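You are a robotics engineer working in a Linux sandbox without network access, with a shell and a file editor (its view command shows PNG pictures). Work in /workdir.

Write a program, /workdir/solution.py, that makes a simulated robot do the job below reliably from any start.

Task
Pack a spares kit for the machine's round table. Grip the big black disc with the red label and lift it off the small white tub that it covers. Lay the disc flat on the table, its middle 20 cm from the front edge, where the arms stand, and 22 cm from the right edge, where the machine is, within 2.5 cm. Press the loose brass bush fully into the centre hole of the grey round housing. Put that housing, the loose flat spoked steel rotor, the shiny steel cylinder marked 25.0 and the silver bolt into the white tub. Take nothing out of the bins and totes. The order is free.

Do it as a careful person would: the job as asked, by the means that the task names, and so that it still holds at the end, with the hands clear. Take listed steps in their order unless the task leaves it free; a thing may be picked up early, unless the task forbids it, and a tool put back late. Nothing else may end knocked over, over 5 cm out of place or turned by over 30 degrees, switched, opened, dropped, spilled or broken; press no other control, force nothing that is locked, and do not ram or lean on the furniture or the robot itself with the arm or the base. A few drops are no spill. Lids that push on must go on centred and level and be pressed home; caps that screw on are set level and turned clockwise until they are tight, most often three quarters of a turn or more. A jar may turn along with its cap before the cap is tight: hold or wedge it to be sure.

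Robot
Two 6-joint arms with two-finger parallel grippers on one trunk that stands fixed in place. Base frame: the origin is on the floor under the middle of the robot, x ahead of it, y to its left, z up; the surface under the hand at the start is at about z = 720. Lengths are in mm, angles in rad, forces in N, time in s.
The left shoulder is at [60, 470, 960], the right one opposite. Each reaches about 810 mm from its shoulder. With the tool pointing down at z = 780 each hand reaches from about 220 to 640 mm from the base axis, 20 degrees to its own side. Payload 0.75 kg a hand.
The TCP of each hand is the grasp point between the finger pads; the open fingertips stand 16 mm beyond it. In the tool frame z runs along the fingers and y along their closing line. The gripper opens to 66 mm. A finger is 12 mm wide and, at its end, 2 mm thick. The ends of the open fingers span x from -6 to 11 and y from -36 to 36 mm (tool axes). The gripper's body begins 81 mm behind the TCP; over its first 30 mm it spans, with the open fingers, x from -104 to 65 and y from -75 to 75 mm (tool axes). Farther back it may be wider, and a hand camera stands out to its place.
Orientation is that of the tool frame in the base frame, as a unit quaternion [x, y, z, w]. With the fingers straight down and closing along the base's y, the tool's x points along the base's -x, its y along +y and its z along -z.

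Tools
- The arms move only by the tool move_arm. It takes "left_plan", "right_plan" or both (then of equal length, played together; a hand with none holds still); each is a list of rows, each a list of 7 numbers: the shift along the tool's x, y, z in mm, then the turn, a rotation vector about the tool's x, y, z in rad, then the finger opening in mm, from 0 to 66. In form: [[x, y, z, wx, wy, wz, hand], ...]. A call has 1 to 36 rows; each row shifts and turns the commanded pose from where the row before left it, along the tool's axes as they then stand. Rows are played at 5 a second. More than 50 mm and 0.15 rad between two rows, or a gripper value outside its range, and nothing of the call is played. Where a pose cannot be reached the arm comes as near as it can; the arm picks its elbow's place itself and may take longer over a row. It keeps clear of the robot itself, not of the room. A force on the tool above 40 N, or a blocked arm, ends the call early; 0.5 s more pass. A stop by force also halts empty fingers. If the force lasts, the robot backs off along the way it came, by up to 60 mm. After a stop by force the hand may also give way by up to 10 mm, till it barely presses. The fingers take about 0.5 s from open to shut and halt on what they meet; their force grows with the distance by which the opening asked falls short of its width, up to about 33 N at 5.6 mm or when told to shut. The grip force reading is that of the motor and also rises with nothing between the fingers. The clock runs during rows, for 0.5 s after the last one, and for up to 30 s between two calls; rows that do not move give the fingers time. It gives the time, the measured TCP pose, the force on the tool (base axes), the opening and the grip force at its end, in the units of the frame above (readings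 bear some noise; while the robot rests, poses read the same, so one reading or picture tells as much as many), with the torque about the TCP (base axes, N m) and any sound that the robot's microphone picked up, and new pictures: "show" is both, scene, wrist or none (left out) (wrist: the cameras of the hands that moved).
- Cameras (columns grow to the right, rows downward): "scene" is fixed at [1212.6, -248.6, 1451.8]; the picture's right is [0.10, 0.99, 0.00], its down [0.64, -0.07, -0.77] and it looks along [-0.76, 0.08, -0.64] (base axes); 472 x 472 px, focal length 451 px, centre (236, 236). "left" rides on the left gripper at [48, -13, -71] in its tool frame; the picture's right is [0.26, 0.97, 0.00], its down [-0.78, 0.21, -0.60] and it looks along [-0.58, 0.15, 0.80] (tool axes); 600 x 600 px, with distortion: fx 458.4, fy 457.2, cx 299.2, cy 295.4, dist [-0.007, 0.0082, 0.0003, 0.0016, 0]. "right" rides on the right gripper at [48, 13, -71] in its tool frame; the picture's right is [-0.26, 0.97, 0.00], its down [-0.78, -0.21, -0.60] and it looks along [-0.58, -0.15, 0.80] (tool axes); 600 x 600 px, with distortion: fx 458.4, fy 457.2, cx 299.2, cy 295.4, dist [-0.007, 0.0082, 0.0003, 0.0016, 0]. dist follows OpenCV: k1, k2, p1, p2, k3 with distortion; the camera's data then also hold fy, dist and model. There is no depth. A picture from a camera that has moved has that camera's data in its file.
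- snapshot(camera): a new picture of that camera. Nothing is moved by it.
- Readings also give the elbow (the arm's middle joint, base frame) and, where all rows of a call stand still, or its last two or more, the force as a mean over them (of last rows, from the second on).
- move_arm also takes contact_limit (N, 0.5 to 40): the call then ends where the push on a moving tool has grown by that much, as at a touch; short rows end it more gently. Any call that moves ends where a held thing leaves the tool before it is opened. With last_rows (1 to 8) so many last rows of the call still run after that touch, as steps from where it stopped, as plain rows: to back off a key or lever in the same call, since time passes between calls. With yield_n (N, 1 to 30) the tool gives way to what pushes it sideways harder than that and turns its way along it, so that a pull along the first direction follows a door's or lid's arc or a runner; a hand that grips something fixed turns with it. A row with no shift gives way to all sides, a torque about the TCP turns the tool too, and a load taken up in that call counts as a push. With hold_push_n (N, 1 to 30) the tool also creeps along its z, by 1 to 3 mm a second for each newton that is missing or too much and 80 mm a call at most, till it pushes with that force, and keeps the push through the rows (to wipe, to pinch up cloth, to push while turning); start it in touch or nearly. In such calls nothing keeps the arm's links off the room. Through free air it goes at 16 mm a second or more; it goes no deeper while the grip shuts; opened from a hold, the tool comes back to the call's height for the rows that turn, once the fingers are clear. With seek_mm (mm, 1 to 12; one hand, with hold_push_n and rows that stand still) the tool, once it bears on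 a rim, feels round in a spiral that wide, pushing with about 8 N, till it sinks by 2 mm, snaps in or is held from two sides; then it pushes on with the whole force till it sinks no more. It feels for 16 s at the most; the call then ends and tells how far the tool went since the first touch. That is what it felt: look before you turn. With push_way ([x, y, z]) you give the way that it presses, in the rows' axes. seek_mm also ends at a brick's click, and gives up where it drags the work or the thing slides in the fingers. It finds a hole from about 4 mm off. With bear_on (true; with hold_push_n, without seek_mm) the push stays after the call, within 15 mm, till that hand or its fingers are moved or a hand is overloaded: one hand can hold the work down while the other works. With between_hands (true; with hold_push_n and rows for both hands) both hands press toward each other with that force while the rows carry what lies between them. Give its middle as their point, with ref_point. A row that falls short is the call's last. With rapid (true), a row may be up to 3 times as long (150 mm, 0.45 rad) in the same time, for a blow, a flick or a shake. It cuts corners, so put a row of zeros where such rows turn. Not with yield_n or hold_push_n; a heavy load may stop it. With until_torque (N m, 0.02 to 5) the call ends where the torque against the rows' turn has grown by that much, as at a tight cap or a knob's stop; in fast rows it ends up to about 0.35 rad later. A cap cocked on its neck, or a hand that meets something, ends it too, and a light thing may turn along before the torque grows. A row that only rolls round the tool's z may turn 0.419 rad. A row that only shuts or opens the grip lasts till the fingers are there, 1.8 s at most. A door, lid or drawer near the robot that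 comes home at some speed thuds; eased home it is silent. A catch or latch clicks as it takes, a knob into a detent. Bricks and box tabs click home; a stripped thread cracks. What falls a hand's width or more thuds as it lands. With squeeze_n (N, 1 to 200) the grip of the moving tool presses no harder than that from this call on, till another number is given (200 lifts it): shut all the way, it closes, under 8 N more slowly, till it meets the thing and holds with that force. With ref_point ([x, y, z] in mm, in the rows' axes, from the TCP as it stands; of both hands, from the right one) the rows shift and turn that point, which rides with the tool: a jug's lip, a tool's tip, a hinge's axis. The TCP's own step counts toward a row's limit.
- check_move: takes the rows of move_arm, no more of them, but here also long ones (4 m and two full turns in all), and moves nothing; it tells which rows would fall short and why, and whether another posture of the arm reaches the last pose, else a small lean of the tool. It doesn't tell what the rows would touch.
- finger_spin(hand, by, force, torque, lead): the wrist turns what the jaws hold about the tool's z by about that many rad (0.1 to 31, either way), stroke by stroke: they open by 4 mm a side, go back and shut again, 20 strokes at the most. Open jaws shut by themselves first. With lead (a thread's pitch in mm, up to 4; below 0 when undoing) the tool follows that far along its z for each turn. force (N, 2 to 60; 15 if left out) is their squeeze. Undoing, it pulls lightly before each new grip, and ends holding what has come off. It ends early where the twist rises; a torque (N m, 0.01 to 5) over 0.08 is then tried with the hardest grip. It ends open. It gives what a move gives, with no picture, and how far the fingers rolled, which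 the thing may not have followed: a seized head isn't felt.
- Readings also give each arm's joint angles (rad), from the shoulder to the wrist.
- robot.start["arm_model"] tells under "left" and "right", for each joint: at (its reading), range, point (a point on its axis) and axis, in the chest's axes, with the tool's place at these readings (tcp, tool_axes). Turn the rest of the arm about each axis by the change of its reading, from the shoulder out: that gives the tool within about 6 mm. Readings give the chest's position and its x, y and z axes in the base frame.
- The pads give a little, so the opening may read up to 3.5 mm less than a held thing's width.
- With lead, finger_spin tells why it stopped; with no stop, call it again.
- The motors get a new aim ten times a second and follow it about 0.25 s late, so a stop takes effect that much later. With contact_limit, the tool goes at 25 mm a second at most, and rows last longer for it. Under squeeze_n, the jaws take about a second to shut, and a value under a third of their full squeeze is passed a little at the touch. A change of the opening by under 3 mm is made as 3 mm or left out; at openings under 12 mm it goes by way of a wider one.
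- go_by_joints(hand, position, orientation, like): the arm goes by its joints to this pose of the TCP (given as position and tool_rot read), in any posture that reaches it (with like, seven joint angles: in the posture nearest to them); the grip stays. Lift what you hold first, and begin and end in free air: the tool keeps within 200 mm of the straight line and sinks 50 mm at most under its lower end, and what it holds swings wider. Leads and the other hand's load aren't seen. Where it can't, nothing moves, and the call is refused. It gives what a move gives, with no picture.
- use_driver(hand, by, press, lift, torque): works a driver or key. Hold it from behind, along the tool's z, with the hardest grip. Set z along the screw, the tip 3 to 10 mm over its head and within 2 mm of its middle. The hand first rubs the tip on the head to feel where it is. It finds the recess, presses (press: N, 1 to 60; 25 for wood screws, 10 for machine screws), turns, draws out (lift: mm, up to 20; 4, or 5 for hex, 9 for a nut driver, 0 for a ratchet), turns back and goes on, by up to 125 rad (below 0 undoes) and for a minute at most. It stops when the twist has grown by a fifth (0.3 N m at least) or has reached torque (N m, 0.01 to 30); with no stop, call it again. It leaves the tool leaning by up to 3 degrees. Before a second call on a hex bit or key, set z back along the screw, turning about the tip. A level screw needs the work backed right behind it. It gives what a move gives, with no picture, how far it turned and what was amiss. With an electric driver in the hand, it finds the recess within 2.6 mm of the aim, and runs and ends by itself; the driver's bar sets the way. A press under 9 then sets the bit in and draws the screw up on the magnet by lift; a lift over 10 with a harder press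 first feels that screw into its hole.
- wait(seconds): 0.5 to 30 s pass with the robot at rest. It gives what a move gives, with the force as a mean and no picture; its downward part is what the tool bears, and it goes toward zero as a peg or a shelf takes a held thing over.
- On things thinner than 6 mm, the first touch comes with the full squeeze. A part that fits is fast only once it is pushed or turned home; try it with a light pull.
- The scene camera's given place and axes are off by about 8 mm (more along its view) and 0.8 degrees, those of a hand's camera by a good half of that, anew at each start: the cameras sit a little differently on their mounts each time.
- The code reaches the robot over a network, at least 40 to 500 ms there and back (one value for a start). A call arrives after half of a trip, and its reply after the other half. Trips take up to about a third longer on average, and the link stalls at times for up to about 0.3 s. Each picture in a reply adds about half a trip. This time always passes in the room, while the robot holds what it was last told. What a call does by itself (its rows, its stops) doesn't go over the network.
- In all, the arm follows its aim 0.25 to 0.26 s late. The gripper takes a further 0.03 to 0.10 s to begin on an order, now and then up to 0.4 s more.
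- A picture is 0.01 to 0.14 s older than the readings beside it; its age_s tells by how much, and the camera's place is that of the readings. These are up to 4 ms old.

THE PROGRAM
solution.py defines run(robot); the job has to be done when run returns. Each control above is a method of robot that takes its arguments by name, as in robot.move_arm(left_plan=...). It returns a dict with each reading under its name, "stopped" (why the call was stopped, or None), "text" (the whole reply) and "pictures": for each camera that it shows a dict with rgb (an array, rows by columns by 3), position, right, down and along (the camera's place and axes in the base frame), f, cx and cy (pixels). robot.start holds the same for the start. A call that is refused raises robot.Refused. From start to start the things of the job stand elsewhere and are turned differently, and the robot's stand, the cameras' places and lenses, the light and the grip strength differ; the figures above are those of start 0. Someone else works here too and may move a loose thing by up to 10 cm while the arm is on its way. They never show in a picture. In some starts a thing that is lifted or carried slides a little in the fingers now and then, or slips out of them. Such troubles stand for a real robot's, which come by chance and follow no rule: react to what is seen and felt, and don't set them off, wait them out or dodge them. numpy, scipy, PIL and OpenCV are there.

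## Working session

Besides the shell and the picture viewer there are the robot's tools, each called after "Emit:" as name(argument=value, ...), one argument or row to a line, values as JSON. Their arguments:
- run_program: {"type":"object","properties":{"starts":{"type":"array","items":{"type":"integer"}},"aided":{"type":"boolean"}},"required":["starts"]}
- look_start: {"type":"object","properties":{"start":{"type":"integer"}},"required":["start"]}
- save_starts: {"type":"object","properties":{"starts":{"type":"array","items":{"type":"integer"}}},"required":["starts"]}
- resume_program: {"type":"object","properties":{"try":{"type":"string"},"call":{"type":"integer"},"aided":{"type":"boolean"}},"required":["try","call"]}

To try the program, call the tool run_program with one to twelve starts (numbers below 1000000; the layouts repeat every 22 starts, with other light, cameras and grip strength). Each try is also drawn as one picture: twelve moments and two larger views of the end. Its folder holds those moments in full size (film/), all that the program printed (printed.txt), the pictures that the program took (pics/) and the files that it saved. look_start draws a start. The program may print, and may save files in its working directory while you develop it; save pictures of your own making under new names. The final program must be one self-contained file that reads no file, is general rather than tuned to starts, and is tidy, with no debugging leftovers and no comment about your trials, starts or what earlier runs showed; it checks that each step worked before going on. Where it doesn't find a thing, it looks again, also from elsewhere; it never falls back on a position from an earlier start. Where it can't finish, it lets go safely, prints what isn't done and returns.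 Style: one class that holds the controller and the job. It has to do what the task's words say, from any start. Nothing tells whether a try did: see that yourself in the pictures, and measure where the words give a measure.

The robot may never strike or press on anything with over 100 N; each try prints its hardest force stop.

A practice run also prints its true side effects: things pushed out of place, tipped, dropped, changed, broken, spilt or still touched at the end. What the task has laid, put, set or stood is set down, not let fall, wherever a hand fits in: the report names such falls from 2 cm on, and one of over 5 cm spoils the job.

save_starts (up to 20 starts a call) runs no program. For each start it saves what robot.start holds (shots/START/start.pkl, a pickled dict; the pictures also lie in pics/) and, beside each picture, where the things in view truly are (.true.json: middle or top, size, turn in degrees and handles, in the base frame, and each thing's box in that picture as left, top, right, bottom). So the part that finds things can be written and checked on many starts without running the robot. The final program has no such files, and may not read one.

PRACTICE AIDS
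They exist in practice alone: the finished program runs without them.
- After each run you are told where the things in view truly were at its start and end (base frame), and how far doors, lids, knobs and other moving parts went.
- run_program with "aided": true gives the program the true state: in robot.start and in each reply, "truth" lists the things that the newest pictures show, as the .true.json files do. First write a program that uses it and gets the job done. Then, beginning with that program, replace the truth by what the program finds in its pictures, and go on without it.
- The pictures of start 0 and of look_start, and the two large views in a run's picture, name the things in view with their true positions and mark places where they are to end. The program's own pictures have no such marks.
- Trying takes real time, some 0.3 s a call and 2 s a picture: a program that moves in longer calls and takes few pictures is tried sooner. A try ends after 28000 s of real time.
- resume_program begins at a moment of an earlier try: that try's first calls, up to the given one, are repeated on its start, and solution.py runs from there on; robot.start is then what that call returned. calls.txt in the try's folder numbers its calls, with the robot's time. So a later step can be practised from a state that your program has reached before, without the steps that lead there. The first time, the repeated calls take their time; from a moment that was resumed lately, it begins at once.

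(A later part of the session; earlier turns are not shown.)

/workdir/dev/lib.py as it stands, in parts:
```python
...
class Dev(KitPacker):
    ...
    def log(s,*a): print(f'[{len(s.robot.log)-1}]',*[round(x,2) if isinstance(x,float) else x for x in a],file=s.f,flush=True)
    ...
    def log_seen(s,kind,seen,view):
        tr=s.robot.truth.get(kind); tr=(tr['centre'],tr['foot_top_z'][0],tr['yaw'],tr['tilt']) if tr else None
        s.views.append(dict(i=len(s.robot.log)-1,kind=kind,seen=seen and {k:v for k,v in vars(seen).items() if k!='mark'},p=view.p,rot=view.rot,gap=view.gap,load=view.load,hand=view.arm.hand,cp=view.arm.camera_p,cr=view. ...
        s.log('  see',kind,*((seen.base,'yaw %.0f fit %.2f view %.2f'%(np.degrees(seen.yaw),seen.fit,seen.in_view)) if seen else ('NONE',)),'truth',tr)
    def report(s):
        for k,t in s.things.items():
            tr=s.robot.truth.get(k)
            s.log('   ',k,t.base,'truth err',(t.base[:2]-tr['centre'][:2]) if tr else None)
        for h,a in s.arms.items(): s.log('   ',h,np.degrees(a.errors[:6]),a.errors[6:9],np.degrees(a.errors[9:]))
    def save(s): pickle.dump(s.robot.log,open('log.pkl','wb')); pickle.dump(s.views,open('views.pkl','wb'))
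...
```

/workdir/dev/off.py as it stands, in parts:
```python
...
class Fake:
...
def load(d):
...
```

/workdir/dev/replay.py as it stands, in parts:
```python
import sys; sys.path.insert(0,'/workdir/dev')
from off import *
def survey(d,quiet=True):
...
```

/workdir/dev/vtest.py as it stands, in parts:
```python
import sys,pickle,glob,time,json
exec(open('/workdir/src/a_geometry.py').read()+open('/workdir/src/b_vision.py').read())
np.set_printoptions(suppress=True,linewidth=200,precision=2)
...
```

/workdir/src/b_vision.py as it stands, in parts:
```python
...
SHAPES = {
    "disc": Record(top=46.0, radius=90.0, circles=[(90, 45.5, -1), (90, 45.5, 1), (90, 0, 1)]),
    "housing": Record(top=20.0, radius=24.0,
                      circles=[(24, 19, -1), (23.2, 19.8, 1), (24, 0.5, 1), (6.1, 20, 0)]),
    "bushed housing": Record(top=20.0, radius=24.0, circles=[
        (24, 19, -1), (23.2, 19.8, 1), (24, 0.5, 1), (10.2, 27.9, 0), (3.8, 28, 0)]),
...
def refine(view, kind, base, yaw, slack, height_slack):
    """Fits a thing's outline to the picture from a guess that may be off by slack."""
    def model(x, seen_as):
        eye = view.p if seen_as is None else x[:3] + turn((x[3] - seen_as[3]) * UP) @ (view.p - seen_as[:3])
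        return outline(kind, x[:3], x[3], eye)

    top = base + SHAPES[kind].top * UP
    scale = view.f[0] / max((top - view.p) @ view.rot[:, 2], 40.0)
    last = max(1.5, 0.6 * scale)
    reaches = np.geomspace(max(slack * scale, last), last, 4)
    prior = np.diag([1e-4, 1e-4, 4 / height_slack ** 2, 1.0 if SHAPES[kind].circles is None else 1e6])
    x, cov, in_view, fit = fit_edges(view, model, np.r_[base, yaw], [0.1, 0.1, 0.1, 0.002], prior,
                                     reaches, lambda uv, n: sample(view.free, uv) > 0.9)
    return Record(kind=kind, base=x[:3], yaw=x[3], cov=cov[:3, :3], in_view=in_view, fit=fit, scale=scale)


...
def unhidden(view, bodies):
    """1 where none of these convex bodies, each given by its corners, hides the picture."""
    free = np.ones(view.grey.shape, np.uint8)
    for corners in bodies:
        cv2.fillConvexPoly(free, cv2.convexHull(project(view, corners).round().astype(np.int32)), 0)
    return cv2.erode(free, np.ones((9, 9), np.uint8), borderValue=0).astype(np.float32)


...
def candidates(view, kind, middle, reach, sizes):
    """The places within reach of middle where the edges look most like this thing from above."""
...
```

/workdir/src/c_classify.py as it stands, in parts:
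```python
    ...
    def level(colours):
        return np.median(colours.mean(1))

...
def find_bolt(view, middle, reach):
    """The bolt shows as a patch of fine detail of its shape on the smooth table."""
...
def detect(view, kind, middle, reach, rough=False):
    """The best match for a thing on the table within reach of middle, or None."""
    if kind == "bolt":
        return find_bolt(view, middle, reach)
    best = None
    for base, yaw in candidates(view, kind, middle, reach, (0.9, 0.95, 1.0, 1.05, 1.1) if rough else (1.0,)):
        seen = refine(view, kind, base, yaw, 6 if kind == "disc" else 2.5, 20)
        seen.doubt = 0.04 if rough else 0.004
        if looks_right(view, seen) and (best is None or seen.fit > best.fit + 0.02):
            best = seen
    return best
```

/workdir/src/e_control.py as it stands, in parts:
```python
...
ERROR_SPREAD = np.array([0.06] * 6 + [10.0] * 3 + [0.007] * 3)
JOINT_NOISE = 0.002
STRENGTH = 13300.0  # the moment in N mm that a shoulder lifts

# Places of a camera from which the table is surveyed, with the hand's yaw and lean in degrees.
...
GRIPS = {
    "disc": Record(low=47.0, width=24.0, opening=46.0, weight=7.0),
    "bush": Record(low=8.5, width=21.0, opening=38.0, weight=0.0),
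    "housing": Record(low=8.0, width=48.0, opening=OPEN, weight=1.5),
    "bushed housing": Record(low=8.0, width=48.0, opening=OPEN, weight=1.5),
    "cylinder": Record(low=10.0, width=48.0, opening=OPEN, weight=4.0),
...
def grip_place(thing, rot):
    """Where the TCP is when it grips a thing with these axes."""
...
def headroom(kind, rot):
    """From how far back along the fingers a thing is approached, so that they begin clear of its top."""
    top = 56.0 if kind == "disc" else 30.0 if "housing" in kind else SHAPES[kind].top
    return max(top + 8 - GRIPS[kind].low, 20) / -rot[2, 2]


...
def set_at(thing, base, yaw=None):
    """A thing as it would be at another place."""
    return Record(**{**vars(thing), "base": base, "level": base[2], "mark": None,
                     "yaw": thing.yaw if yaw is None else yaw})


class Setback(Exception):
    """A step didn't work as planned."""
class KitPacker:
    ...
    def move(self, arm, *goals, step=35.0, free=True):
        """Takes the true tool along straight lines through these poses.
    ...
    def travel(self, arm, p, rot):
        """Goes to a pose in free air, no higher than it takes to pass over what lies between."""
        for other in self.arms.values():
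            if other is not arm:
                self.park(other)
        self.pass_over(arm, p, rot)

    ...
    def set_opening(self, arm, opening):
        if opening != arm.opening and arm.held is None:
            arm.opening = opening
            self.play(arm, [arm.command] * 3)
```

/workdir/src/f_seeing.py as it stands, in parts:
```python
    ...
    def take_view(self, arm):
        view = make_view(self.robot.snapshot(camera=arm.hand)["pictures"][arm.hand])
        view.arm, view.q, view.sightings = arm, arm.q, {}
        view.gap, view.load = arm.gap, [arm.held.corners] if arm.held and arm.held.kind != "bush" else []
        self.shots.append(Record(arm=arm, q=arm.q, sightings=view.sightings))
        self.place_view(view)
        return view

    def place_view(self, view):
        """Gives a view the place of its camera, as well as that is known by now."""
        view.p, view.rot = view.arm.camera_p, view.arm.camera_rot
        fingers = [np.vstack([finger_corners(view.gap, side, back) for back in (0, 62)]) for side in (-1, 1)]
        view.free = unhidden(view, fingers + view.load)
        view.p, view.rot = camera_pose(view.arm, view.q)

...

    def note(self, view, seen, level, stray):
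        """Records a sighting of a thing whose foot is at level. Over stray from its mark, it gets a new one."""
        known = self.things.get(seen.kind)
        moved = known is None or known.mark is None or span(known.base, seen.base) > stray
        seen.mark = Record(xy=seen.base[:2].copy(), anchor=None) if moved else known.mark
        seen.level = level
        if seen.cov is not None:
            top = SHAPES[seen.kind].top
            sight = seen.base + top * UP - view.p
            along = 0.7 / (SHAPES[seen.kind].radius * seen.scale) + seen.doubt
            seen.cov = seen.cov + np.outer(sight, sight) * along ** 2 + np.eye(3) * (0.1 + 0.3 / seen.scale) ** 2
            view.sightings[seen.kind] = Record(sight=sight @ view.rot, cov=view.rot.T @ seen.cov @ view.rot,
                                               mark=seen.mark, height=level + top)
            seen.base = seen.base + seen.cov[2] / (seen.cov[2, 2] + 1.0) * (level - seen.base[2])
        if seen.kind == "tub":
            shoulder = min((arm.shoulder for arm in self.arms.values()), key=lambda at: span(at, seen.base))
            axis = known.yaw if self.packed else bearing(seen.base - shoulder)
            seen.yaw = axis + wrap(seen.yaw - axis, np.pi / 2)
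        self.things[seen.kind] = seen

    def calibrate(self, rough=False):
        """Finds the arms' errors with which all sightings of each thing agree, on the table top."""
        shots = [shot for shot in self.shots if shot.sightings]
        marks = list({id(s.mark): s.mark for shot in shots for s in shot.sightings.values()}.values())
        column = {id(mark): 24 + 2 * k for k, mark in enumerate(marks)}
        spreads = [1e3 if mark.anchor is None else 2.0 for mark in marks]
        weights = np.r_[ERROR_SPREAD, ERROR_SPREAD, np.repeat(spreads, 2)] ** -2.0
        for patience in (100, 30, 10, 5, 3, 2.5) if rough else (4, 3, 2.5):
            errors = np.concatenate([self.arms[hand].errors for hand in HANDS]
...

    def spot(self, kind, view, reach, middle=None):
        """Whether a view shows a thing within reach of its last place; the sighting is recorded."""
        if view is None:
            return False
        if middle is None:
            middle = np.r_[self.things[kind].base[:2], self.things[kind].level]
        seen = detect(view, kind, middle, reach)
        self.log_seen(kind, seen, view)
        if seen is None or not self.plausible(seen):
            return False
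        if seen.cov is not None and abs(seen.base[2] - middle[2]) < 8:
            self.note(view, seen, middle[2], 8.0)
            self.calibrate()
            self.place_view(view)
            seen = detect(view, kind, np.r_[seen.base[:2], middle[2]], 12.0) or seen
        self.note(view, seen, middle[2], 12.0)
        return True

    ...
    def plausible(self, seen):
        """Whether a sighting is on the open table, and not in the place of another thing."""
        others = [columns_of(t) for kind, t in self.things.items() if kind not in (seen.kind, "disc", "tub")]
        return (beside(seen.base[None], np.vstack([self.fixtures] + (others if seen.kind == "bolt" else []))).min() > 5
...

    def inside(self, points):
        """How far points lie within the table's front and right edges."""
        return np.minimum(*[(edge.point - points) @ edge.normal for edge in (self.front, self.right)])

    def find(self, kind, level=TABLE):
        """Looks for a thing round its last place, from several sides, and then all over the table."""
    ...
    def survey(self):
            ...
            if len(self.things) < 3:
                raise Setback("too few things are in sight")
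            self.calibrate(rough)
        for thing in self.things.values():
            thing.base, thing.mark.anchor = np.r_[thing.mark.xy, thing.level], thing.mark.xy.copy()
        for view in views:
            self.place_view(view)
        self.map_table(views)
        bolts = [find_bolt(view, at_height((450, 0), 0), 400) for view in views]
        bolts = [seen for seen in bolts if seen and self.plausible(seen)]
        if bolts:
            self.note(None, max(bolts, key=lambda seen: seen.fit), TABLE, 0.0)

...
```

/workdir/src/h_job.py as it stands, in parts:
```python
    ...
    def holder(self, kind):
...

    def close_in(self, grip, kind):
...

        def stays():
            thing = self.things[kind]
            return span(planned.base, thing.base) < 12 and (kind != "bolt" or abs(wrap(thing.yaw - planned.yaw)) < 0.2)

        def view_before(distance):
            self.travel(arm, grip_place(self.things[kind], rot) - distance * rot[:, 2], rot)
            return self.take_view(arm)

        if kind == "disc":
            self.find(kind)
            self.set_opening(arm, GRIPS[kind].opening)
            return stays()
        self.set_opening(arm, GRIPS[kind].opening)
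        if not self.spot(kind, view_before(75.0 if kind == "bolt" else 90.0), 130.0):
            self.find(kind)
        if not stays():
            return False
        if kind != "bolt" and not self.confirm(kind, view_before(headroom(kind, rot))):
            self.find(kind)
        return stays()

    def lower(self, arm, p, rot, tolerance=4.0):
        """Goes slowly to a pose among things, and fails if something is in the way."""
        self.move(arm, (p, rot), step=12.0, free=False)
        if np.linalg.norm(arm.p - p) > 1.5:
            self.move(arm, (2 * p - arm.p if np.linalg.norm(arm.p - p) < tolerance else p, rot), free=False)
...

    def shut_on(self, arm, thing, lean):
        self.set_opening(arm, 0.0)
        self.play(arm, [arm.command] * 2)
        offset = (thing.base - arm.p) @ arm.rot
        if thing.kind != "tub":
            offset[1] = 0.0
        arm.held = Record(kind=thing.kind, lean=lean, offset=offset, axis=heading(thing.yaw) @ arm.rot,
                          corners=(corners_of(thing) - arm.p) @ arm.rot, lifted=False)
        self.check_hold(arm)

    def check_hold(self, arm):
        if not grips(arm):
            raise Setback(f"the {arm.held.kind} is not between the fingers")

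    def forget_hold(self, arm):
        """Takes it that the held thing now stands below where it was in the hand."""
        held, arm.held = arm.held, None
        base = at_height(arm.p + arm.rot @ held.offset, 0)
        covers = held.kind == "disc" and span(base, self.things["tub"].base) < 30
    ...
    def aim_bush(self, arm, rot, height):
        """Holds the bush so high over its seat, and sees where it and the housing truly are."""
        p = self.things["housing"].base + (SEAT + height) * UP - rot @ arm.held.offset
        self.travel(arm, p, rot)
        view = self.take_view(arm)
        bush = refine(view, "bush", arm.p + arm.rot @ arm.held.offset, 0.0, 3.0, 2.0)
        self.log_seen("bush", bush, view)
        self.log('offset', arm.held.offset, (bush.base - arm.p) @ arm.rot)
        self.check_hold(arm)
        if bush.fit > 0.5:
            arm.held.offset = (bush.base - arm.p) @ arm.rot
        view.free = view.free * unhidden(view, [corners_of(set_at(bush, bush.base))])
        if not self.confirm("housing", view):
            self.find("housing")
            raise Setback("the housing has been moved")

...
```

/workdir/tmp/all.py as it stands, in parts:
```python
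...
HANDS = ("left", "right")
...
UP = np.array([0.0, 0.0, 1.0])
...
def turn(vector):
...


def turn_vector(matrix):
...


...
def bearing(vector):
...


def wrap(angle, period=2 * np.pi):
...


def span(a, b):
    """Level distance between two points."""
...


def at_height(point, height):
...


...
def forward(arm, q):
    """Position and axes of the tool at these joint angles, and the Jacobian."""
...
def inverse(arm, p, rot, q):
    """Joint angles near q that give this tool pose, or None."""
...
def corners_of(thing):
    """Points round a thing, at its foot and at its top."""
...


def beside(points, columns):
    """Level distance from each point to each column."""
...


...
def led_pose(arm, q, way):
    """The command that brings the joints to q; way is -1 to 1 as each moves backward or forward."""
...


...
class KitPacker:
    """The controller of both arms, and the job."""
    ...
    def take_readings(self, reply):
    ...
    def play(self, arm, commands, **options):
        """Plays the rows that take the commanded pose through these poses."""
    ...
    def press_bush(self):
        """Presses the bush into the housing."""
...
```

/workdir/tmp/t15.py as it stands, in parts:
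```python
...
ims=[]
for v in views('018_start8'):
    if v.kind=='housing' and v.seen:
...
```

```bash
cd /workdir; python - <<'E'
def sub(f,a,b,n=1):
    s=open(f).read(); assert s.count(a)>=1,(f,a); open(f,'w').write(s.replace(a,b,n))
def between(f,a,b,new):
    s=open(f).read(); i=s.index(a); j=s.index(b,i); open(f,'w').write(s[:i]+new+s[j:])
s=open('src/c_classify.py').read().rstrip('\n')+'''


def trace(view, kind, base, yaw, reach):
    """The outline of a thing that is known to be near base, be it in shade or partly hidden; or None."""
    fits = [refine(view, kind, *guess, 4.0, 2.0) for guess in [(base, yaw)] + candidates(view, kind, base, reach, (1.0,))]
    fits = [seen for seen in fits if seen.in_view > 0.12 and seen.fit > 0.5 and span(seen.base, base) < reach]
    return max(fits, key=lambda seen: seen.fit * seen.in_view, default=None)
'''
open('src/c_classify.py','w').write(s)
sub('src/c_classify.py','''        seen.doubt = 0.04 if rough else 0.004
''','''        seen.doubt *= 5 if rough else 1
''')
sub('src/b_vision.py','in_view=in_view, fit=fit, scale=scale)','in_view=in_view, fit=fit, scale=scale,\n                  doubt=0.008)')
f='src/f_seeing.py'
between(f,'    def note(self','    def calibrate(','''    def note(self, view, seen, level, stray):
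        """Records a sighting of a thing whose foot is at level. Over stray from its mark, it gets a new one."""
        known, top = self.things.get(seen.kind), SHAPES[seen.kind].top
        if seen.cov is not None:
            sight = seen.base + top * UP - view.p
            along = 0.7 / (SHAPES[seen.kind].radius * seen.scale) + seen.doubt
            seen.cov = seen.cov + np.outer(sight, sight) * along ** 2 + np.eye(3) * (0.1 + 0.3 / seen.scale) ** 2
            seen.base = seen.base + seen.cov[2] / (seen.cov[2, 2] + 1.0) * (level - seen.base[2])
        moved = known is None or known.mark is None or span(known.mark.xy, seen.base) > stray
        seen.mark, seen.level = Record(xy=seen.base[:2].copy(), anchor=None) if moved else known.mark, level
        if seen.cov is not None:
            view.sightings[seen.kind] = Record(sight=sight @ view.rot, cov=view.rot.T @ seen.cov @ view.rot,
                                               mark=seen.mark, height=level + top)
        if seen.kind == "tub":
            shoulder = min((arm.shoulder for arm in self.arms.values()), key=lambda at: span(at, seen.base))
            axis = known.yaw if self.packed else bearing(seen.base - shoulder)
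            seen.yaw = axis + wrap(seen.yaw - axis, np.pi / 2)
        self.things[seen.kind] = seen

''')
between(f,'    def spot(self','    def inside(','''    def take_bearings(self, view, but):
        """Improves the arms' errors by the known things that a view shows."""
        for kind, thing in list(self.things.items()):
            if kind not in ("bolt", but) and thing.mark and not self.holder(kind):
                seen = detect(view, kind, np.r_[thing.base[:2], thing.level], STRAY)
                if seen:
                    self.note(view, seen, thing.level, STRAY)
        self.calibrate()
        self.place_view(view)

    def spot(self, kind, view, reach, middle=None):
        """Whether a view shows a thing within reach of its last place; the sighting is recorded."""
        if view is None:
            return False
        if middle is None:
            middle = np.r_[self.things[kind].base[:2], self.things[kind].level]
        seen = self.search(kind, view, middle, reach)
        self.log_seen(kind, seen, view)
        if seen is not None:
            self.accept(view, seen, middle[2])
        return seen is not None

    def confirm(self, kind, view):
        """Whether as much of a thing's outline as shows is about at its place, which is set right by it."""
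        thing = self.things[kind]
        seen = trace(view, kind, thing.base, thing.yaw, 14.0)
        self.log_seen(kind, seen, view)
        if seen is not None:
            self.accept(view, seen, thing.level)
        return seen is not None

    def accept(self, view, seen, level):
        """Records a sighting, improves the arms' errors by it, and places it anew by them."""
        eye, eye_rot, first = view.p, view.rot, Record(**vars(seen))
        self.note(view, first, level, STRAY)
        self.take_bearings(view, seen.kind)
        seen.base = view.p + view.rot @ ((seen.base - eye) @ eye_rot)
        if seen.cov is None:
            seen.base = seen.base + (view.p - seen.base) * (level - seen.base[2]) / (view.p - seen.base)[2]
        self.note(view, seen, level, STRAY)
        self.log('      ->', seen.base)

    def search(self, kind, view, middle, reach):
        """The best match for a thing on the open table, or None."""
        if kind == "bolt":
            others = [corners_of(thing) for other, thing in self.things.items() if other != kind
                      and (thing.base - view.p) @ view.rot[:, 2] > 50 and not self.holder(other)]
            view = Record(**{**vars(view), "free": view.free * unhidden(view, others)})
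        seen = detect(view, kind, middle, reach)
        if seen and beside(seen.base[None], self.fixtures).min() > 5 and (
                self.front is None or self.inside(seen.base) > 0):
            return seen
        return None

''')
sub(f,'''        bolts = [find_bolt(view, at_height((450, 0), 0), 400) for view in views]
        bolts = [seen for seen in bolts if seen and self.plausible(seen)]
''','''        bolts = list(filter(None, (self.search("bolt", view, at_height((450, 0), 0), 400) for view in views)))
''')
sub('src/e_control.py','JOINT_NOISE = 0.002\n','JOINT_NOISE = 0.002\nSTRAY = 18.0  # a thing that is seen farther than this from its place has been moved\n')
sub('src/e_control.py','Record(low=8.5, width=21.0','Record(low=5.5, width=21.0')
f='src/h_job.py'
between(f,'        def stays():','    def shut_on(','''        def stays():
            thing = self.things[kind]
            return span(planned.base, thing.base) < 15 and (kind != "bolt" or abs(wrap(thing.yaw - planned.yaw)) < 0.2)

        def view_before(distance):
            self.travel(arm, grip_place(self.things[kind], rot) - distance * rot[:, 2], rot)
            return self.take_view(arm)

        self.set_opening(arm, GRIPS[kind].opening)
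        if kind != "disc" and not self.spot(kind, view_before(75.0 if kind == "bolt" else 90.0), 130.0):
            self.find(kind)
        if stays() and kind != "bolt" and not self.confirm(kind, view_before(70.0 if kind == "disc" else headroom(kind, rot))):
            self.find(kind)
        self.set_opening(arm, GRIPS[kind].opening)
        return stays()

    def lower(self, arm, p, rot):
        """Goes slowly to a pose among things, and fails if something is in the way."""
        self.move(arm, (p, rot), step=12.0, free=False)
        if span(arm.p, p) > 2 or not -3 < arm.p[2] - p[2] < 1.5:
            self.move(arm, (p, rot), free=False)
        if np.linalg.norm(arm.p - p) > 4.5:
            raise Setback(f"something is in the way of the {arm.hand} hand")

''')
between(f,'        bush = refine(view, "bush"','        if not self.confirm("housing"','''        self.check_hold(arm)
        bush = trace(view, "bush", arm.p + arm.rot @ arm.held.offset, 0.0, 9.0)
        self.log_seen("bush", bush, view)
        if bush:
            self.log('offset', arm.held.offset, (bush.base - arm.p) @ arm.rot)
            arm.held.offset = (bush.base - arm.p) @ arm.rot
        view.load = [corners_of(set_at(self.things["bush"], arm.held.offset @ arm.rot.T + arm.p))]
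        view.load = [(view.load[0] - arm.p) @ arm.rot]
        self.place_view(view)
''')
sub(f,'''        view.load = [corners_of(set_at(self.things["bush"], arm.held.offset @ arm.rot.T + arm.p))]
        view.load = [(view.load[0] - arm.p) @ arm.rot]
''','''        bush = set_at(self.things["bush"], arm.p + arm.rot @ arm.held.offset)
        view.load = [(corners_of(bush) - arm.p) @ arm.rot]
''')
E
python - <<'E'
import sys; sys.path.insert(0,'/workdir/dev')
from replay import *
J,V,G,L=survey('018_start8'); J.f=sys.stdout; J.report()
import time
for v in G:
    t=time.time(); J.place_view(v)
    if v.i in(25,30): J.spot('bush',v,130)
    if v.i==27: J.confirm('bush',v)
    if v.i==38: J.confirm('housing',v)
    print(time.time()-t)
J.report()
E
```

```text
[9]     housing [303.4 -19.2 720. ] truth err [14.4 -0.2]
[9]     disc [455.8 -90.3 745. ] truth err [15.8 -0.3]
[9]     cylinder [484.4 109.6 720. ] truth err [15.4  1.6]
[9]     bush [344.5  70.4 720. ] truth err [14.5  0.4]
[9]     rotor [362.3 165.  720. ] truth err [14.3  1. ]
[9]     bolt [ 257.1 -102.4  720. ] truth err [13.1  1.6]
[9]     left [-0.7 -0.3 -1.4  0.4 -0.3  1.6] [ 0.5  1.6 -7.6] [-0.2 -0.1 -0. ]
[9]     right [ 0.2  0.7 -1.3 -1.  -2.9 -0.9] [-0.5 -1.6  2.4] [-0.1 -0.4 -0. ]
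[10]   see bush [344.9  66.1 717.6] yaw 0 fit 1.00 view 1.00 truth ([330.0, 70.0, 726.0], 720.0, -90.0, 0)
[10]       -> [344.9  69.1 719.9]
0.13430261611938477
[11]   see bush [345.1  68.9 720.2] yaw -0 fit 0.96 view 1.00 truth ([330.0, 70.0, 726.0], 720.0, -90.0, 0)
[11]       -> [344.9  69.6 720. ]
0.09328651428222656
[12]   see bush [345.6  69.4 714.3] yaw 0 fit 1.00 view 1.00 truth ([330.0, 70.0, 726.0], 720.0, -90.0, 0)
[12]       -> [344.3  70.1 720. ]
0.16630053520202637
[13]   see housing [303.8 -19.6 722.3] yaw -0 fit 0.73 view 0.88 truth ([289.0, -19.0, 735.0], 720.0, 138.0, 0)
[13]       -> [304.1 -19.9 720.3]
0.08440923690795898
0.0005161762237548828
0.0005125999450683594
[15]     housing [304.1 -19.9 720.3] truth err [15.1 -0.9]
[15]     disc [456.7 -90.7 745.1] truth err [16.7 -0.7]
[15]     cylinder [484.4 109.6 720. ] truth err [15.4  1.6]
[15]     bush [344.3  70.1 720. ] truth err [47.3 -0.9]
[15]     rotor [362.3 165.  720. ] truth err [14.3  1. ]
[15]     bolt [ 257.1 -102.4  720. ] truth err [13.1  1.6]
[15]     left [-0.7  0.4 -1.   0.8 -0.7  1.5] [ 5.4  2.4 -0.1] [-0.1 -0.  -0. ]
[15]     right [ 0.3  0.7 -1.4 -1.1 -2.8 -0.9] [-0.1 -1.1  2.4] [-0.1 -0.4 -0. ]
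```

Emit:
run_program(
  starts=[8,3],
  aided=true,
)

```text
start 8: the program ran to its end; ended at 127 s after 45 calls; force stops 0; side effects: tall housing/cap is still touched; picture: runs/019_start8/film.png
truly, at the start (base frame, mm): disc middle [440.0, -90.0, 773.0], turned -90.0 degrees; tall housing middle [289.0, -19.0, 735.0], turned 138.0 degrees; rotor middle [348.0, 164.0, 726.0], turned 98.0 degrees; weighing tub middle [440.0, -90.0, 750.0], turned -90.0 degrees; setting master middle [469.0, 108.0, 732.0], turned 115.0 degrees; bolt middle [244.0, -104.0, 729.0], turned 123.0 degrees; brass bush middle [330.0, 70.0, 726.0], turned -90.0 degrees; parts scale tare button middle [294.0, 335.0, 739.0], slid to -0.0 (shut 0.0, open 2.0)
truly, at the end (base frame, mm): disc middle [440.0, -90.0, 773.0], turned -90.0 degrees; tall housing middle [283.0, -12.0, 735.0], turned 139.0 degrees; rotor middle [348.0, 164.0, 726.0], turned 98.0 degrees; weighing tub middle [440.0, -90.0, 750.0], turned -90.0 degrees; setting master middle [469.0, 108.0, 732.0], turned 115.0 degrees; bolt middle [244.0, -104.0, 729.0], turned 123.0 degrees; brass bush middle [283.0, -12.0, 748.0], turned -100.0 degrees; parts scale tare button middle [294.0, 335.0, 739.0], slid to -0.0 (shut 0.0, open 2.0); parts scale middle [380.0, 390.0, 729.0], turned -90.0 degrees
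truly, parts that move: parts scale tare button slides from 0 (shut) to 2 (open) mm: -0 at the start, -0 to -0 on the way, -0 at the end

start 3: the program ran to its end; ended at 131 s after 47 calls; force stops 0; side effects: tall housing is still touched; tall housing/cap is still touched; picture: runs/019_start3/film.png
truly, at the start (base frame, mm): disc middle [490.0, -139.0, 773.0], turned -90.0 degrees; tall housing middle [308.0, -26.0, 735.0], turned 72.0 degrees; rotor middle [468.0, 184.0, 726.0], turned 73.0 degrees; weighing tub middle [490.0, -139.0, 750.0], turned -90.0 degrees; setting master middle [473.0, 81.0, 732.0], turned -142.0 degrees; bolt middle [339.0, -165.0, 729.0], turned 160.0 degrees; brass bush middle [380.0, 21.0, 726.0], turned -90.0 degrees; parts scale tare button middle [344.0, 286.0, 739.0], slid to -0.0 (shut 0.0, open 2.0); parts scale middle [430.0, 341.0, 729.0], turned -90.0 degrees
truly, at the end (base frame, mm): disc middle [490.0, -139.0, 773.0], turned -90.0 degrees; tall housing middle [318.0, -26.0, 735.0], turned 73.0 degrees; rotor middle [468.0, 184.0, 726.0], turned 73.0 degrees; weighing tub middle [490.0, -139.0, 750.0], turned -90.0 degrees; setting master middle [473.0, 81.0, 732.0], turned -142.0 degrees; bolt middle [339.0, -165.0, 729.0], turned 160.0 degrees; brass bush middle [318.0, -26.0, 744.0], turned -100.0 degrees; parts scale tare button middle [344.0, 286.0, 739.0], slid to -0.0 (shut 0.0, open 2.0); parts scale middle [430.0, 341.0, 729.0], turned -90.0 degrees
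truly, parts that move: parts scale tare button slides from 0 (shut) to 2 (open) mm: -0 at the start, -0 to -0 on the way, -0 at the end
```

```bash
cd /workdir; for s in 8 3; do sed -n '/grip bush/,$p' runs/019_start$s/out.txt | grep -v "joint angles\|elbow\|right_\|chest\|tool_rot\|wrist_torque\|^$" | sed "s/'size.*'foot_top_z'/ /g; s/'box.*//" | cut -c1-330; done
```

```text
[22] grip bush left lean 5.0 yaw -55.02 cost 0.11 draw [0. 0. 0.] []
[24]   mv l t 79.6 to [331.  83. 833.] err [-0.4  1.   2.5] D 460 F [-2.7, 3.9, -1.2] gap 38.2  
[25]   see bush [342.3  76.9 719.9] yaw 0 fit 1.00 view 1.00 truth ([330.0, 70.0, 726.0], 720.0, -90.0, 0)
[25]       -> [336.4  77.2 719.9]
[26]   mv l t 82.4 to [337.  77. 763.] err [-1.4  0.2  0.1] D 462 F [3.1, -4.6, 0.0] gap 38.2  
[27]   see bush [337.1  76.6 720.9] yaw -0 fit 0.91 view 1.00 truth ([330.0, 70.0, 726.0], 720.0, -90.0, 0)
[27]       -> [335.7  77.  720.1]
[28]   mv l t 84.4 to [336.  77. 763.] err [-1.4  1.8 -1.4] D 462 F [-0.4, 1.3, -1.7] gap 38.2  
[29]   mv l t 86.2 to [336.  77. 763.] err [ 0.5 -0.7  0.1] D 463 F [2.6, -2.8, -1.7] gap 38.2  
[30]   mv l t 88.3 to [337.  75. 743.] err [-0.6  1.3 -1.5] D 466 F [-2.0, 2.5, -2.6] gap 38.2  
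[33]   mv l t 92.8 to [337.  75. 756.] err [-0.4  0.7 -0. ] D 465 F [3.1, -5.6, -3.4] gap 19.4 bush 
[34]   mv l t 97.3 to [295. -14. 802.] err [ 0.1  0.3 -0. ] D 522 F [-6.7, 13.4, -2.1] gap 19.4 bush 
[35]   see bush [294.2 -12.4 781.2] yaw -0 fit 0.96 view 0.78 truth ([288.0, -19.0, 787.0], 780.0, -99.0, 1)
[35] offset [ 3.8  0.  21.4] [ 3.1  0.1 20.2]
[35]   see housing [294.9 -11.9 723.1] yaw -0 fit 0.83 view 0.85 truth ([289.0, -19.0, 735.0], 720.0, 138.0, 0)
[35]       -> [294.7 -12.8 720.4]
[36]   mv l t 99.9 to [295. -14. 768.] err [ 0.1  0.6 -1.7] D 521 F [-0.2, -1.8, -3.2] gap 19.4 bush 
[37]   see bush [294.5 -11.8 746.2] yaw -0 fit 0.96 view 0.78 truth ([290.0, -19.0, 752.0], 745.0, -99.0, 1)
[37] offset [ 3.1  0.1 20.2] [ 3.4  0.2 19.7]
[37]   see housing [293.4 -11.6 721.9] yaw -0 fit 0.54 view 0.46 truth ([289.0, -19.0, 735.0], 720.0, 138.0, 0)
[37]       -> [293.9 -12.3 720.4]
[38]   mv l t 101.9 to [295. -14. 765.] err [-0.1 -0.6  0.3] D 520 F [4.9, -8.6, -2.4] gap 19.4 bush 
[39]   mv l t 103.8 to [295. -14. 760.] err [-0.7 -0.1  1.8] D 519 F [5.0, -9.4, -1.5] gap 19.4 bush 
[39] before seek [-0.7 -0.1  6.8] {'name': 'brass bush', 'centre': [288.0, -19.0, 749.0],  : [720.0, 750.0]}
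[41] t: 121.9
left_position: [291.6, -24.6, 759.9]
left_contact_force: [7.9, -17.7, 12.7]
left_mean force: [1.12, -2.47, 11.59]
left_finger_gap: 19.4
left_gripper_force: 33.2
left joints allow a turn about the tool's z of: [2.967, -2.967]
the left tool went since the first touch: [-1.3, -0.8, -0.4]
[42] after seek [ 0.6 -5.7  6.1] {'name': 'brass bush', 'centre': [289.0, -25.0, 748.0],  : [720.0, 750.0]}
[43] t: 123.6
left_position: [291.5, -24.2, 759.8]
left_contact_force: [4.7, -10.9, 12.2]
left_mean force: [7.4, -16.02, 12.38]
left_finger_gap: 19.4
left_gripper_force: 32.8
left joints allow a turn about the tool's z of: [2.967, -2.967]
[43] rest [ 0.5 -5.3  6. ]
[44] t: 127.2
left_position: [285.4, -12.2, 760.0]
left_contact_force: [6.0, -11.2, -6.4]
left_finger_gap: 19.1
left_gripper_force: 32.9
left joints allow a turn about the tool's z of: [2.967, -2.967]
[45] up [-5.9  6.5  6. ] {'name': 'brass bush', 'centre': [283.0, -12.0, 748.0],  : [720.0, 750.0]}
[22] grip bush left lean 10.0 yaw -54.62 cost 0.47 draw [0. 0. 0.] []
[24]   mv l t 82.7 to [372.  30. 832.] err [-3.4  2.1 -1. ] D 507 F [-3.7, 2.6, -2.0] gap 38.0  
[25]   see bush [381.   15.8 719.7] yaw 0 fit 1.00 view 1.00 truth ([380.0, 21.0, 726.0], 720.0, -90.0, 0)
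[25]       -> [380.7  17.2 720. ]
[26]   mv l t 85.7 to [379.  19. 764.] err [-0.5 -0.5 -1.3] D 519 F [-4.4, 6.8, -1.6] gap 38.0  
[27]   see bush [379.8  17.5 719.6] yaw 0 fit 0.94 view 1.00 truth ([380.0, 21.0, 726.0], 720.0, -90.0, 0)
[27]       -> [380.1  17.9 720. ]
[28]   mv l t 87.8 to [379.  20. 764.] err [ 2.1 -2.   2.8] D 518 F [0.1, 0.9, -2.0] gap 38.0  
[29]   mv l t 89.6 to [379.  20. 764.] err [ 0.6  0.6 -0.5] D 517 F [3.5, -5.0, -2.8] gap 38.0  
[30]   mv l t 91.8 to [381.  17. 744.] err [ 0.2 -0.3 -0.8] D 521 F [0.3, -2.5, -4.4] gap 38.0  
[33]   mv l t 96.5 to [381.  17. 757.] err [ 0.  -0.1 -1.2] D 521 F [7.7, -11.0, -2.8] gap 19.4 bush 
[34]   mv l t 100.8 to [308. -33. 803.] err [ 0.5 -1.4  2.8] D 529 F [1.8, -1.6, -0.9] gap 19.4 bush 
[35]   see bush [308.4 -33.4 783. ] yaw 0 fit 1.00 view 0.76 truth ([309.0, -30.0, 789.0], 782.0, -99.0, 0)
[35] offset [ 5.3  0.  22.4] [ 5.6  0.2 22.5]
[35]   see housing [308.  -29.5 722.3] yaw -0 fit 0.88 view 0.85 truth ([308.0, -26.0, 735.0], 720.0, 72.0, 0)
[35]       -> [308.3 -29.9 720.3]
[36]   mv l t 103.5 to [309. -31. 770.] err [-1.2  1.4 -0.6] D 524 F [4.1, -7.8, -2.6] gap 19.4 bush 
[37]   see bush [307.3 -28.7 746.4] yaw 0 fit 1.00 view 0.76 truth ([308.0, -25.0, 753.0], 747.0, -99.0, 0)
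[37] offset [ 5.6  0.2 22.5] [ 5.3  0.2 22.9]
[37]   see housing [307.1 -28.7 721.5] yaw -0 fit 0.55 view 0.50 truth ([308.0, -26.0, 735.0], 720.0, 72.0, 0)
[37]       -> [307.6 -29.3 720.4]
[38]   mv l t 105.6 to [308. -31. 769.] err [ 0.3  0.7 -1. ] D 523 F [6.6, -12.8, -3.3] gap 19.4 bush 
[39]   mv l t 107.5 to [308. -31. 769.] err [-0.9  1.9 -3.1] D 523 F [-5.0, 10.2, -2.7] gap 19.4 bush 
[40]   mv l t 109.3 to [308. -31. 769.] err [-0.1 -0.8  3.5] D 523 F [-1.5, 2.9, -0.7] gap 19.4 bush 
[41]   mv l t 111.7 to [308. -31. 764.] err [-0.4 -0.   0.2] D 523 F [-0.1, -0.4, -2.4] gap 19.4 bush 
[41] before seek [-0.4 -0.   5.2] {'name': 'brass bush', 'centre': [307.0, -26.0, 748.0],  : [720.0, 750.0]}
[43] t: 125.3
left_position: [319.6, -42.8, 761.4]
left_contact_force: [-9.4, 18.6, 13.3]
left_mean force: [-0.71, 0.89, 13.04]
left_finger_gap: 19.4
left_gripper_force: 33.2
left joints allow a turn about the tool's z of: [2.967, -2.967]
the left tool went since the first touch: [12.3, -3.0, -3.1]
[44] after seek [14.4 -7.9  1.7] {'name': 'brass bush', 'centre': [323.0, -35.0, 744.0],  : [720.0, 750.0]}
[45] t: 127.1
left_position: [319.7, -43.1, 761.4]
left_contact_force: [-7.3, 16.1, 13.4]
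left_mean force: [-8.34, 17.24, 13.51]
left_finger_gap: 19.4
left_gripper_force: 33.2
left joints allow a turn about the tool's z of: [2.967, -2.967]
[45] rest [14.5 -8.2  1.7]
[46] t: 130.7
left_position: [316.0, -35.1, 761.1]
left_contact_force: [1.9, -3.6, -4.6]
left_finger_gap: 19.4
left_gripper_force: 32.9
left joints allow a turn about the tool's z of: [2.967, -2.967]
[47] up [10.5 -0.4  1.5] {'name': 'brass bush', 'centre': [318.0, -26.0, 744.0],  : [720.0, 750.0]}
```

```bash
cd /workdir; tail -12 runs/019_start8/calls.txt | cut -c1-150; python - <<'E'
import pickle
for s in (8,3):
    L=pickle.load(open(f'/workdir/runs/019_start{s}/log.pkl','rb'))
    for i in range(len(L)-7,len(L)):
        n,kw,r=L[i]
        print(s,i,n,[(t['name'],t['centre'],t['foot_top_z'],t['tilt']) for t in r.get('truth') or [] if t['name'] in('brass bush','tall housing') and t['centre'][0]<500] if n=='snapshot' else ([k for k in r if 'left' not in k and 'right' not in k],list(r['pictures'])))
E
cat >> dev/lib.py <<'E'
class Hybrid:
    """Replays a run's first calls from its log, then goes on with the real robot."""
    def __init__(s,robot,d,n):
        s.r=robot; s.L=pickle.load(open(f'/workdir/runs/{d}/log.pkl','rb'))[:n+1]; s.start=s.L[0][2]; s.i=0; s.Refused=robot.Refused; s.off=0
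    def __getattr__(s,name):
        def f(**kw):
            s.i+=1
            if s.i>=len(s.L): return getattr(s.r,name)(**kw)
            n,k,r=s.L[s.i]; assert n==name,(s.i,n,name)
            for h in HANDS:
                if h+'_plan' in kw:
                    d=np.abs(np.sum(kw[h+'_plan'],0)-np.sum(k[h+'_plan'],0))[:3].max()
                    if d>0.2: print('REPLAY DIFFERS',s.i,round(d,2))
            return r
        return f
E
```

```text
34 97.3 s move_arm
35 97.3 s snapshot
36 99.9 s move_arm
37 99.9 s snapshot
38 101.9 s move_arm
39 103.8 s move_arm
40 103.9 s snapshot
41 121.9 s move_arm
42 122.0 s snapshot
43 123.6 s move_arm
44 127.2 s move_arm
45 127.2 s snapshot
8 39 move_arm (['stopped', 'text', 't', 'chest position', 'chest axes', 'truth', 'pictures'], [])
8 40 snapshot [('tall housing', [289.0, -19.0, 735.0], [720.0, 750.0], 0), ('brass bush', [288.0, -19.0, 749.0], [742.0, 755.0], 1)]
8 41 move_arm (['stopped', 'text', 't', 'chest position', 'chest axes', 'truth', 'pictures'], [])
8 42 snapshot [('tall housing', [289.0, -24.0, 735.0], [720.0, 750.0], 0), ('brass bush', [289.0, -25.0, 748.0], [741.0, 756.0], 4)]
8 43 move_arm (['stopped', 'text', 't', 'chest position', 'chest axes', 'truth', 'pictures'], [])
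8 44 move_arm (['stopped', 'text', 't', 'chest position', 'chest axes', 'truth', 'pictures'], [])
8 45 snapshot [('tall housing', [283.0, -12.0, 735.0], [720.0, 750.0], 0), ('brass bush', [283.0, -12.0, 748.0], [742.0, 755.0], 1)]
3 41 move_arm (['stopped', 'text', 't', 'chest position', 'chest axes', 'truth', 'pictures'], [])
3 42 snapshot [('tall housing', [308.0, -26.0, 735.0], [720.0, 750.0], 0), ('brass bush', [307.0, -26.0, 748.0], [741.0, 754.0], 0)]
3 43 move_arm (['stopped', 'text', 't', 'chest position', 'chest axes', 'truth', 'pictures'], [])
3 44 snapshot [('tall housing', [323.0, -35.0, 735.0], [720.0, 750.0], 0), ('brass bush', [323.0, -35.0, 744.0], [737.0, 751.0], 1)]
3 45 move_arm (['stopped', 'text', 't', 'chest position', 'chest axes', 'truth', 'pictures'], [])
3 46 move_arm (['stopped', 'text', 't', 'chest position', 'chest axes', 'truth', 'pictures'], [])
3 47 snapshot [('tall housing', [318.0, -26.0, 735.0], [720.0, 750.0], 0), ('brass bush', [318.0, -26.0, 744.0], [737.0, 751.0], 1)]
```

```bash
cd /workdir; cat > tmp/t16.py <<'E'
import sys; sys.path.insert(0,'/workdir/dev')
from off import *
D=[]
for d in ('019_start8','019_start3','017_start2'):
    L=pickle.load(open(f'/workdir/runs/{d}/log.pkl','rb')); J=Dev.__new__(Dev); KitPacker.__init__(J,Fake(L[0][2]))
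    for n,kw,r in L[1:]:
        if n=='snapshot': continue
        if 'hold_push_n' in kw: break
        J.take_readings(r)
        for h,a in J.arms.items():
            if n=='go_by_joints' and kw['hand']==h: a.command=np.array(kw['position']),Rotation.from_quat(kw['orientation']).as_matrix()
            for row in kw.get(h+'_plan') or []:
                p,rot=a.command; a.command=p+rot@row[:3],rot@turn(row[3:6])
            if kw.get(h+'_plan') and h=='left' and not r['stopped']:
                qc=inverse(a,*a.command,a.q); jac=forward(a,a.q)[2]
                tau=jac[:3].T@r[h+'_contact_force']/1000+jac[3:].T@r[h+'_wrist_torque']
                D.append(np.r_[qc-a.q,tau])
    X=np.array(D); D=[]
    print(d,len(X))
    for j in range(6):
        c=np.polyfit(X[:,j],X[:,6+j],1); print('  ',j,'K %.0f'%-c[0],'t0 %.2f'%c[1],'res %.2f'%np.std(X[:,6+j]-np.polyval(c,X[:,j])),'range',(X[:,j].min()*1000).round(0),(X[:,j].max()*1000).round(0))
E
python tmp/t16.py
```

```text
019_start8 18
   0 K 53 t0 -0.02 res 0.32 range -3.0 2.0
   1 K -1 t0 0.14 res 1.23 range -29.0 -10.0
   2 K 57 t0 -1.49 res 2.39 range -13.0 -3.0
   3 K -9 t0 0.04 res 0.08 range -7.0 3.0
   4 K 258 t0 -0.48 res 0.99 range -8.0 4.0
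   5 K -1 t0 0.00 res 0.03 range -5.0 7.0
019_start3 20
   0 K 84 t0 -0.00 res 0.34 range -3.0 2.0
   1 K -36 t0 1.60 res 1.35 range -34.0 -12.0
   2 K 42 t0 -0.51 res 2.77 range -18.0 3.0
   3 K -3 t0 -0.03 res 0.11 range -4.0 6.0
   4 K 130 t0 -0.31 res 1.48 range -8.0 6.0
   5 K 1 t0 -0.00 res 0.04 range -6.0 6.0
017_start2 57
   0 K 84 t0 -0.18 res 0.34 range -2.0 2.0
   1 K 91 t0 -1.46 res 1.15 range -61.0 -13.0
   2 K 34 t0 0.45 res 2.20 range -11.0 3.0
   3 K -5 t0 -0.02 res 0.12 range -4.0 9.0
   4 K 147 t0 -1.08 res 1.15 range -16.0 3.0
   5 K 2 t0 0.01 res 0.04 range -5.0 7.0
```

```bash
cd /workdir; cat > solution.py <<'E'
import sys; sys.path.insert(0,'/workdir/dev')
from lib import *
def run(robot):
    J=Dev(Hybrid(robot,'019_start8',39))
    try: go(J)
    finally: J.save()
def state(J,a,tag):
    J.take_view(a); T=J.robot.truth
    J.log(tag,'t',J.reply['t'],'p',a.p-J.seat_p,'F',J.reply[a.hand+'_contact_force'],'rot',np.degrees(turn_vector(a.rot@J.r0.T)),'bush',T['bush']['centre'],T['bush']['foot_top_z'],T['bush']['tilt'],'hous',T['housing']['centre'],[l for l in J.reply['text'].split('\n') if not l.startswith(('left_','right_','chest','t:','left joints'))])
def go(J):
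    J.survey()
    J.press_bush(); a=J.holder('bush'); J.r0=a.rot
    state(J,a,'before')
    for n in (8,16,24,30):
        r=J.robot.move_arm(**{a.hand+'_plan':[[0,0,0,0,0,0,0]]*10},hold_push_n=n,push_way=(-UP@a.rot).tolist())
        J.take_readings(r); state(J,a,f'push {n}')
    for k in range(6):
        r=J.robot.move_arm(**{a.hand+'_plan':[[*(5*a.rot.T@UP),0,0,0,0]]*2})
        J.take_readings(r); state(J,a,'up 10')
E
```

```text
(no output)
```

Emit:
resume_program(
  try="019_start8",
  call=39,
  aided=true,
)

```text
start 8: the program ran to its end; ended at 145 s after 21 calls; force stops 1, the hardest at 40 N; side effects: tall housing/cap is still touched; picture: runs/020_start8/film.png
truly, at the start (base frame, mm): disc middle [440.0, -90.0, 773.0], turned -90.0 degrees; tall housing middle [289.0, -19.0, 735.0], turned 138.0 degrees; rotor middle [348.0, 164.0, 726.0], turned 98.0 degrees; weighing tub middle [440.0, -90.0, 750.0], turned -90.0 degrees; setting master middle [469.0, 108.0, 732.0], turned 115.0 degrees; bolt middle [244.0, -104.0, 729.0], turned 123.0 degrees; brass bush middle [330.0, 70.0, 726.0], turned -90.0 degrees; parts scale tare button middle [294.0, 335.0, 739.0], slid to -0.0 (shut 0.0, open 2.0)
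truly, at the end (base frame, mm): disc middle [440.0, -90.0, 773.0], turned -90.0 degrees; tall housing middle [295.0, -30.0, 735.0], turned 137.0 degrees; rotor middle [348.0, 164.0, 726.0], turned 98.0 degrees; weighing tub middle [440.0, -90.0, 750.0], turned -90.0 degrees; setting master middle [469.0, 108.0, 732.0], turned 115.0 degrees; bolt middle [244.0, -104.0, 729.0], turned 123.0 degrees; brass bush middle [294.0, -31.0, 790.0], turned -100.0 degrees; parts scale tare button middle [294.0, 335.0, 739.0], slid to -0.0 (shut 0.0, open 2.0); parts scale middle [380.0, 390.0, 729.0], turned -90.0 degrees
truly, parts that move: parts scale tare button slides from 0 (shut) to 2 (open) mm: -0 at the start, -0 to -0 on the way, -0 at the end
```

```bash
cd /workdir; d=$(ls -d runs/* | tail -1); echo $d; cat $d/printed.txt | head; sed -n '/before/,$p' $d/out.txt | cut -c1-300
```

```text
runs/020_start8
[40] before t 103.8 p [-0.7 -0.1  6.8] F [5.0, -9.4, -1.5] rot [0. 0. 0.] bush [289.0, -20.0, 750.0] [743.0, 756.0] 1 hous [289.0, -19.0, 735.0] []
[42] push 8 t 131.4 p [ 2.8 -6.5  6.5] F [-5.3, 11.6, 12.1] rot [-1.7 -1.  -0. ] bush [292.0, -26.0, 748.0] [741.0, 756.0] 3 hous [290.0, -22.0, 735.0] []
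[44] push 16 t 134.1 p [ 4.5 -9.1  6.3] F [-4.5, 8.7, 18.6] rot [-2.3 -1.3 -0. ] bush [293.0, -28.0, 748.0] [741.0, 756.0] 3 hous [291.0, -24.0, 735.0] []
[46] push 24 t 136.8 p [  7.6 -14.6   5.8] F [-10.2, 20.3, 28.8] rot [-3.9 -2.   0.1] bush [296.0, -34.0, 748.0] [741.0, 756.0] 5 hous [294.0, -30.0, 735.0] []
[48] push 30 t 138.4 p [  9.1 -17.9   5.9] F [-0.1, 0.8, 1.1] rot [-4.8 -2.4  0. ] bush [298.0, -38.0, 749.0] [741.0, 756.0] 6 hous [296.0, -33.0, 735.0] ['stops so far: 1, the hardest at 40 N', 'stopped in row 5 (left hand): the force on the tool passed its limit at 40 N (the readings are from afte
[50] up 10 t 139.5 p [  7.6 -15.6   5.9] F [5.9, -12.1, -5.6] rot [-4.1 -2.   0.1] bush [296.0, -35.0, 749.0] [741.0, 756.0] 5 hous [295.0, -31.0, 735.0] ['stops so far: 1, the hardest at 40 N']
[52] up 10 t 140.6 p [  6.3 -12.6   8.9] F [3.7, -8.3, -8.2] rot [-3.3 -1.6  0.1] bush [295.0, -32.0, 752.0] [744.0, 759.0] 4 hous [295.0, -30.0, 735.0] ['stops so far: 1, the hardest at 40 N']
[54] up 10 t 141.7 p [  6.9 -13.4  21. ] F [6.8, -13.8, -8.8] rot [-3.6 -1.8  0. ] bush [295.0, -33.0, 763.0] [756.0, 771.0] 4 hous [295.0, -30.0, 735.0] ['stops so far: 1, the hardest at 40 N']
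[56] up 10 t 142.8 p [  6.  -11.7  28.7] F [2.6, -5.7, -9.2] rot [-3.2 -1.5  0. ] bush [295.0, -31.0, 771.0] [764.0, 779.0] 4 hous [295.0, -30.0, 735.0] ['stops so far: 1, the hardest at 40 N']
[58] up 10 t 143.8 p [  5.9 -11.4  37.4] F [-0.5, 2.8, -8.7] rot [-2.8 -1.4  0.2] bush [294.0, -31.0, 780.0] [773.0, 788.0] 3 hous [295.0, -30.0, 735.0] ['stops so far: 1, the hardest at 40 N']
[60] up 10 t 144.9 p [  5.1 -11.4  46.9] F [-0.4, 3.8, -8.9] rot [-2.9 -1.4 -0. ] bush [294.0, -31.0, 790.0] [782.0, 797.0] 3 hous [295.0, -30.0, 735.0] ['stops so far: 1, the hardest at 40 N']
```

```bash
cd /workdir; python - <<'E'
s=open('solution.py').read()
i=s.index('    for n in (8,16')
s=s[:i]+'''    q0=a.q.copy(); lever=forward(a,q0)[2][2]; J.log('lever',lever)
    for n in (0,4,8,12,16,20,25,30):
        base=inverse(a,*led_pose(a,q0,-np.sign(lever)*[0,1,1,0,0,0]),q0)
        q=base-n*lever*np.array([0,3.8,3.8,0,3.8,0])*1e-6
        try: J.play(a,[forward(a,q)[:2]]*4)
        except Setback as e: J.log(e); break
        state(J,a,f'push {n}'); J.log('     dq',1000*(a.q-q0))
    J.play(a,[led_pose(a,a.q,0)]*4); state(J,a,'slack')
    J.move(a,(a.p+10*UP,a.rot),step=5,free=False); state(J,a,'up')
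'''
open('solution.py','w').write(s)
E
```

```text
(no output)
```

Emit:
resume_program(
  try="019_start8",
  call=39,
  aided=true,
)

```text
start 8: the program ran to its end; ended at 143 s after 20 calls; force stops 1, the hardest at 40 N; side effects: tall housing/cap is still touched; picture: runs/021_start8/film.png
truly, at the start (base frame, mm): disc middle [440.0, -90.0, 773.0], turned -90.0 degrees; tall housing middle [289.0, -19.0, 735.0], turned 138.0 degrees; rotor middle [348.0, 164.0, 726.0], turned 98.0 degrees; weighing tub middle [440.0, -90.0, 750.0], turned -90.0 degrees; setting master middle [469.0, 108.0, 732.0], turned 115.0 degrees; bolt middle [244.0, -104.0, 729.0], turned 123.0 degrees; brass bush middle [330.0, 70.0, 726.0], turned -90.0 degrees; parts scale tare button middle [294.0, 335.0, 739.0], slid to -0.0 (shut 0.0, open 2.0)
truly, at the end (base frame, mm): disc middle [440.0, -90.0, 773.0], turned -90.0 degrees; tall housing middle [288.0, -18.0, 735.0], turned 138.0 degrees; rotor middle [348.0, 164.0, 726.0], turned 98.0 degrees; weighing tub middle [440.0, -90.0, 750.0], turned -90.0 degrees; setting master middle [469.0, 108.0, 732.0], turned 115.0 degrees; bolt middle [244.0, -104.0, 729.0], turned 123.0 degrees; brass bush middle [290.0, -22.0, 769.0], turned -99.0 degrees; parts scale tare button middle [294.0, 335.0, 739.0], slid to -0.0 (shut 0.0, open 2.0); parts scale middle [380.0, 390.0, 729.0], turned -90.0 degrees
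truly, parts that move: parts scale tare button slides from 0 (shut) to 2 (open) mm: -0 at the start, -0 to -0 on the way, -0 at the end
```

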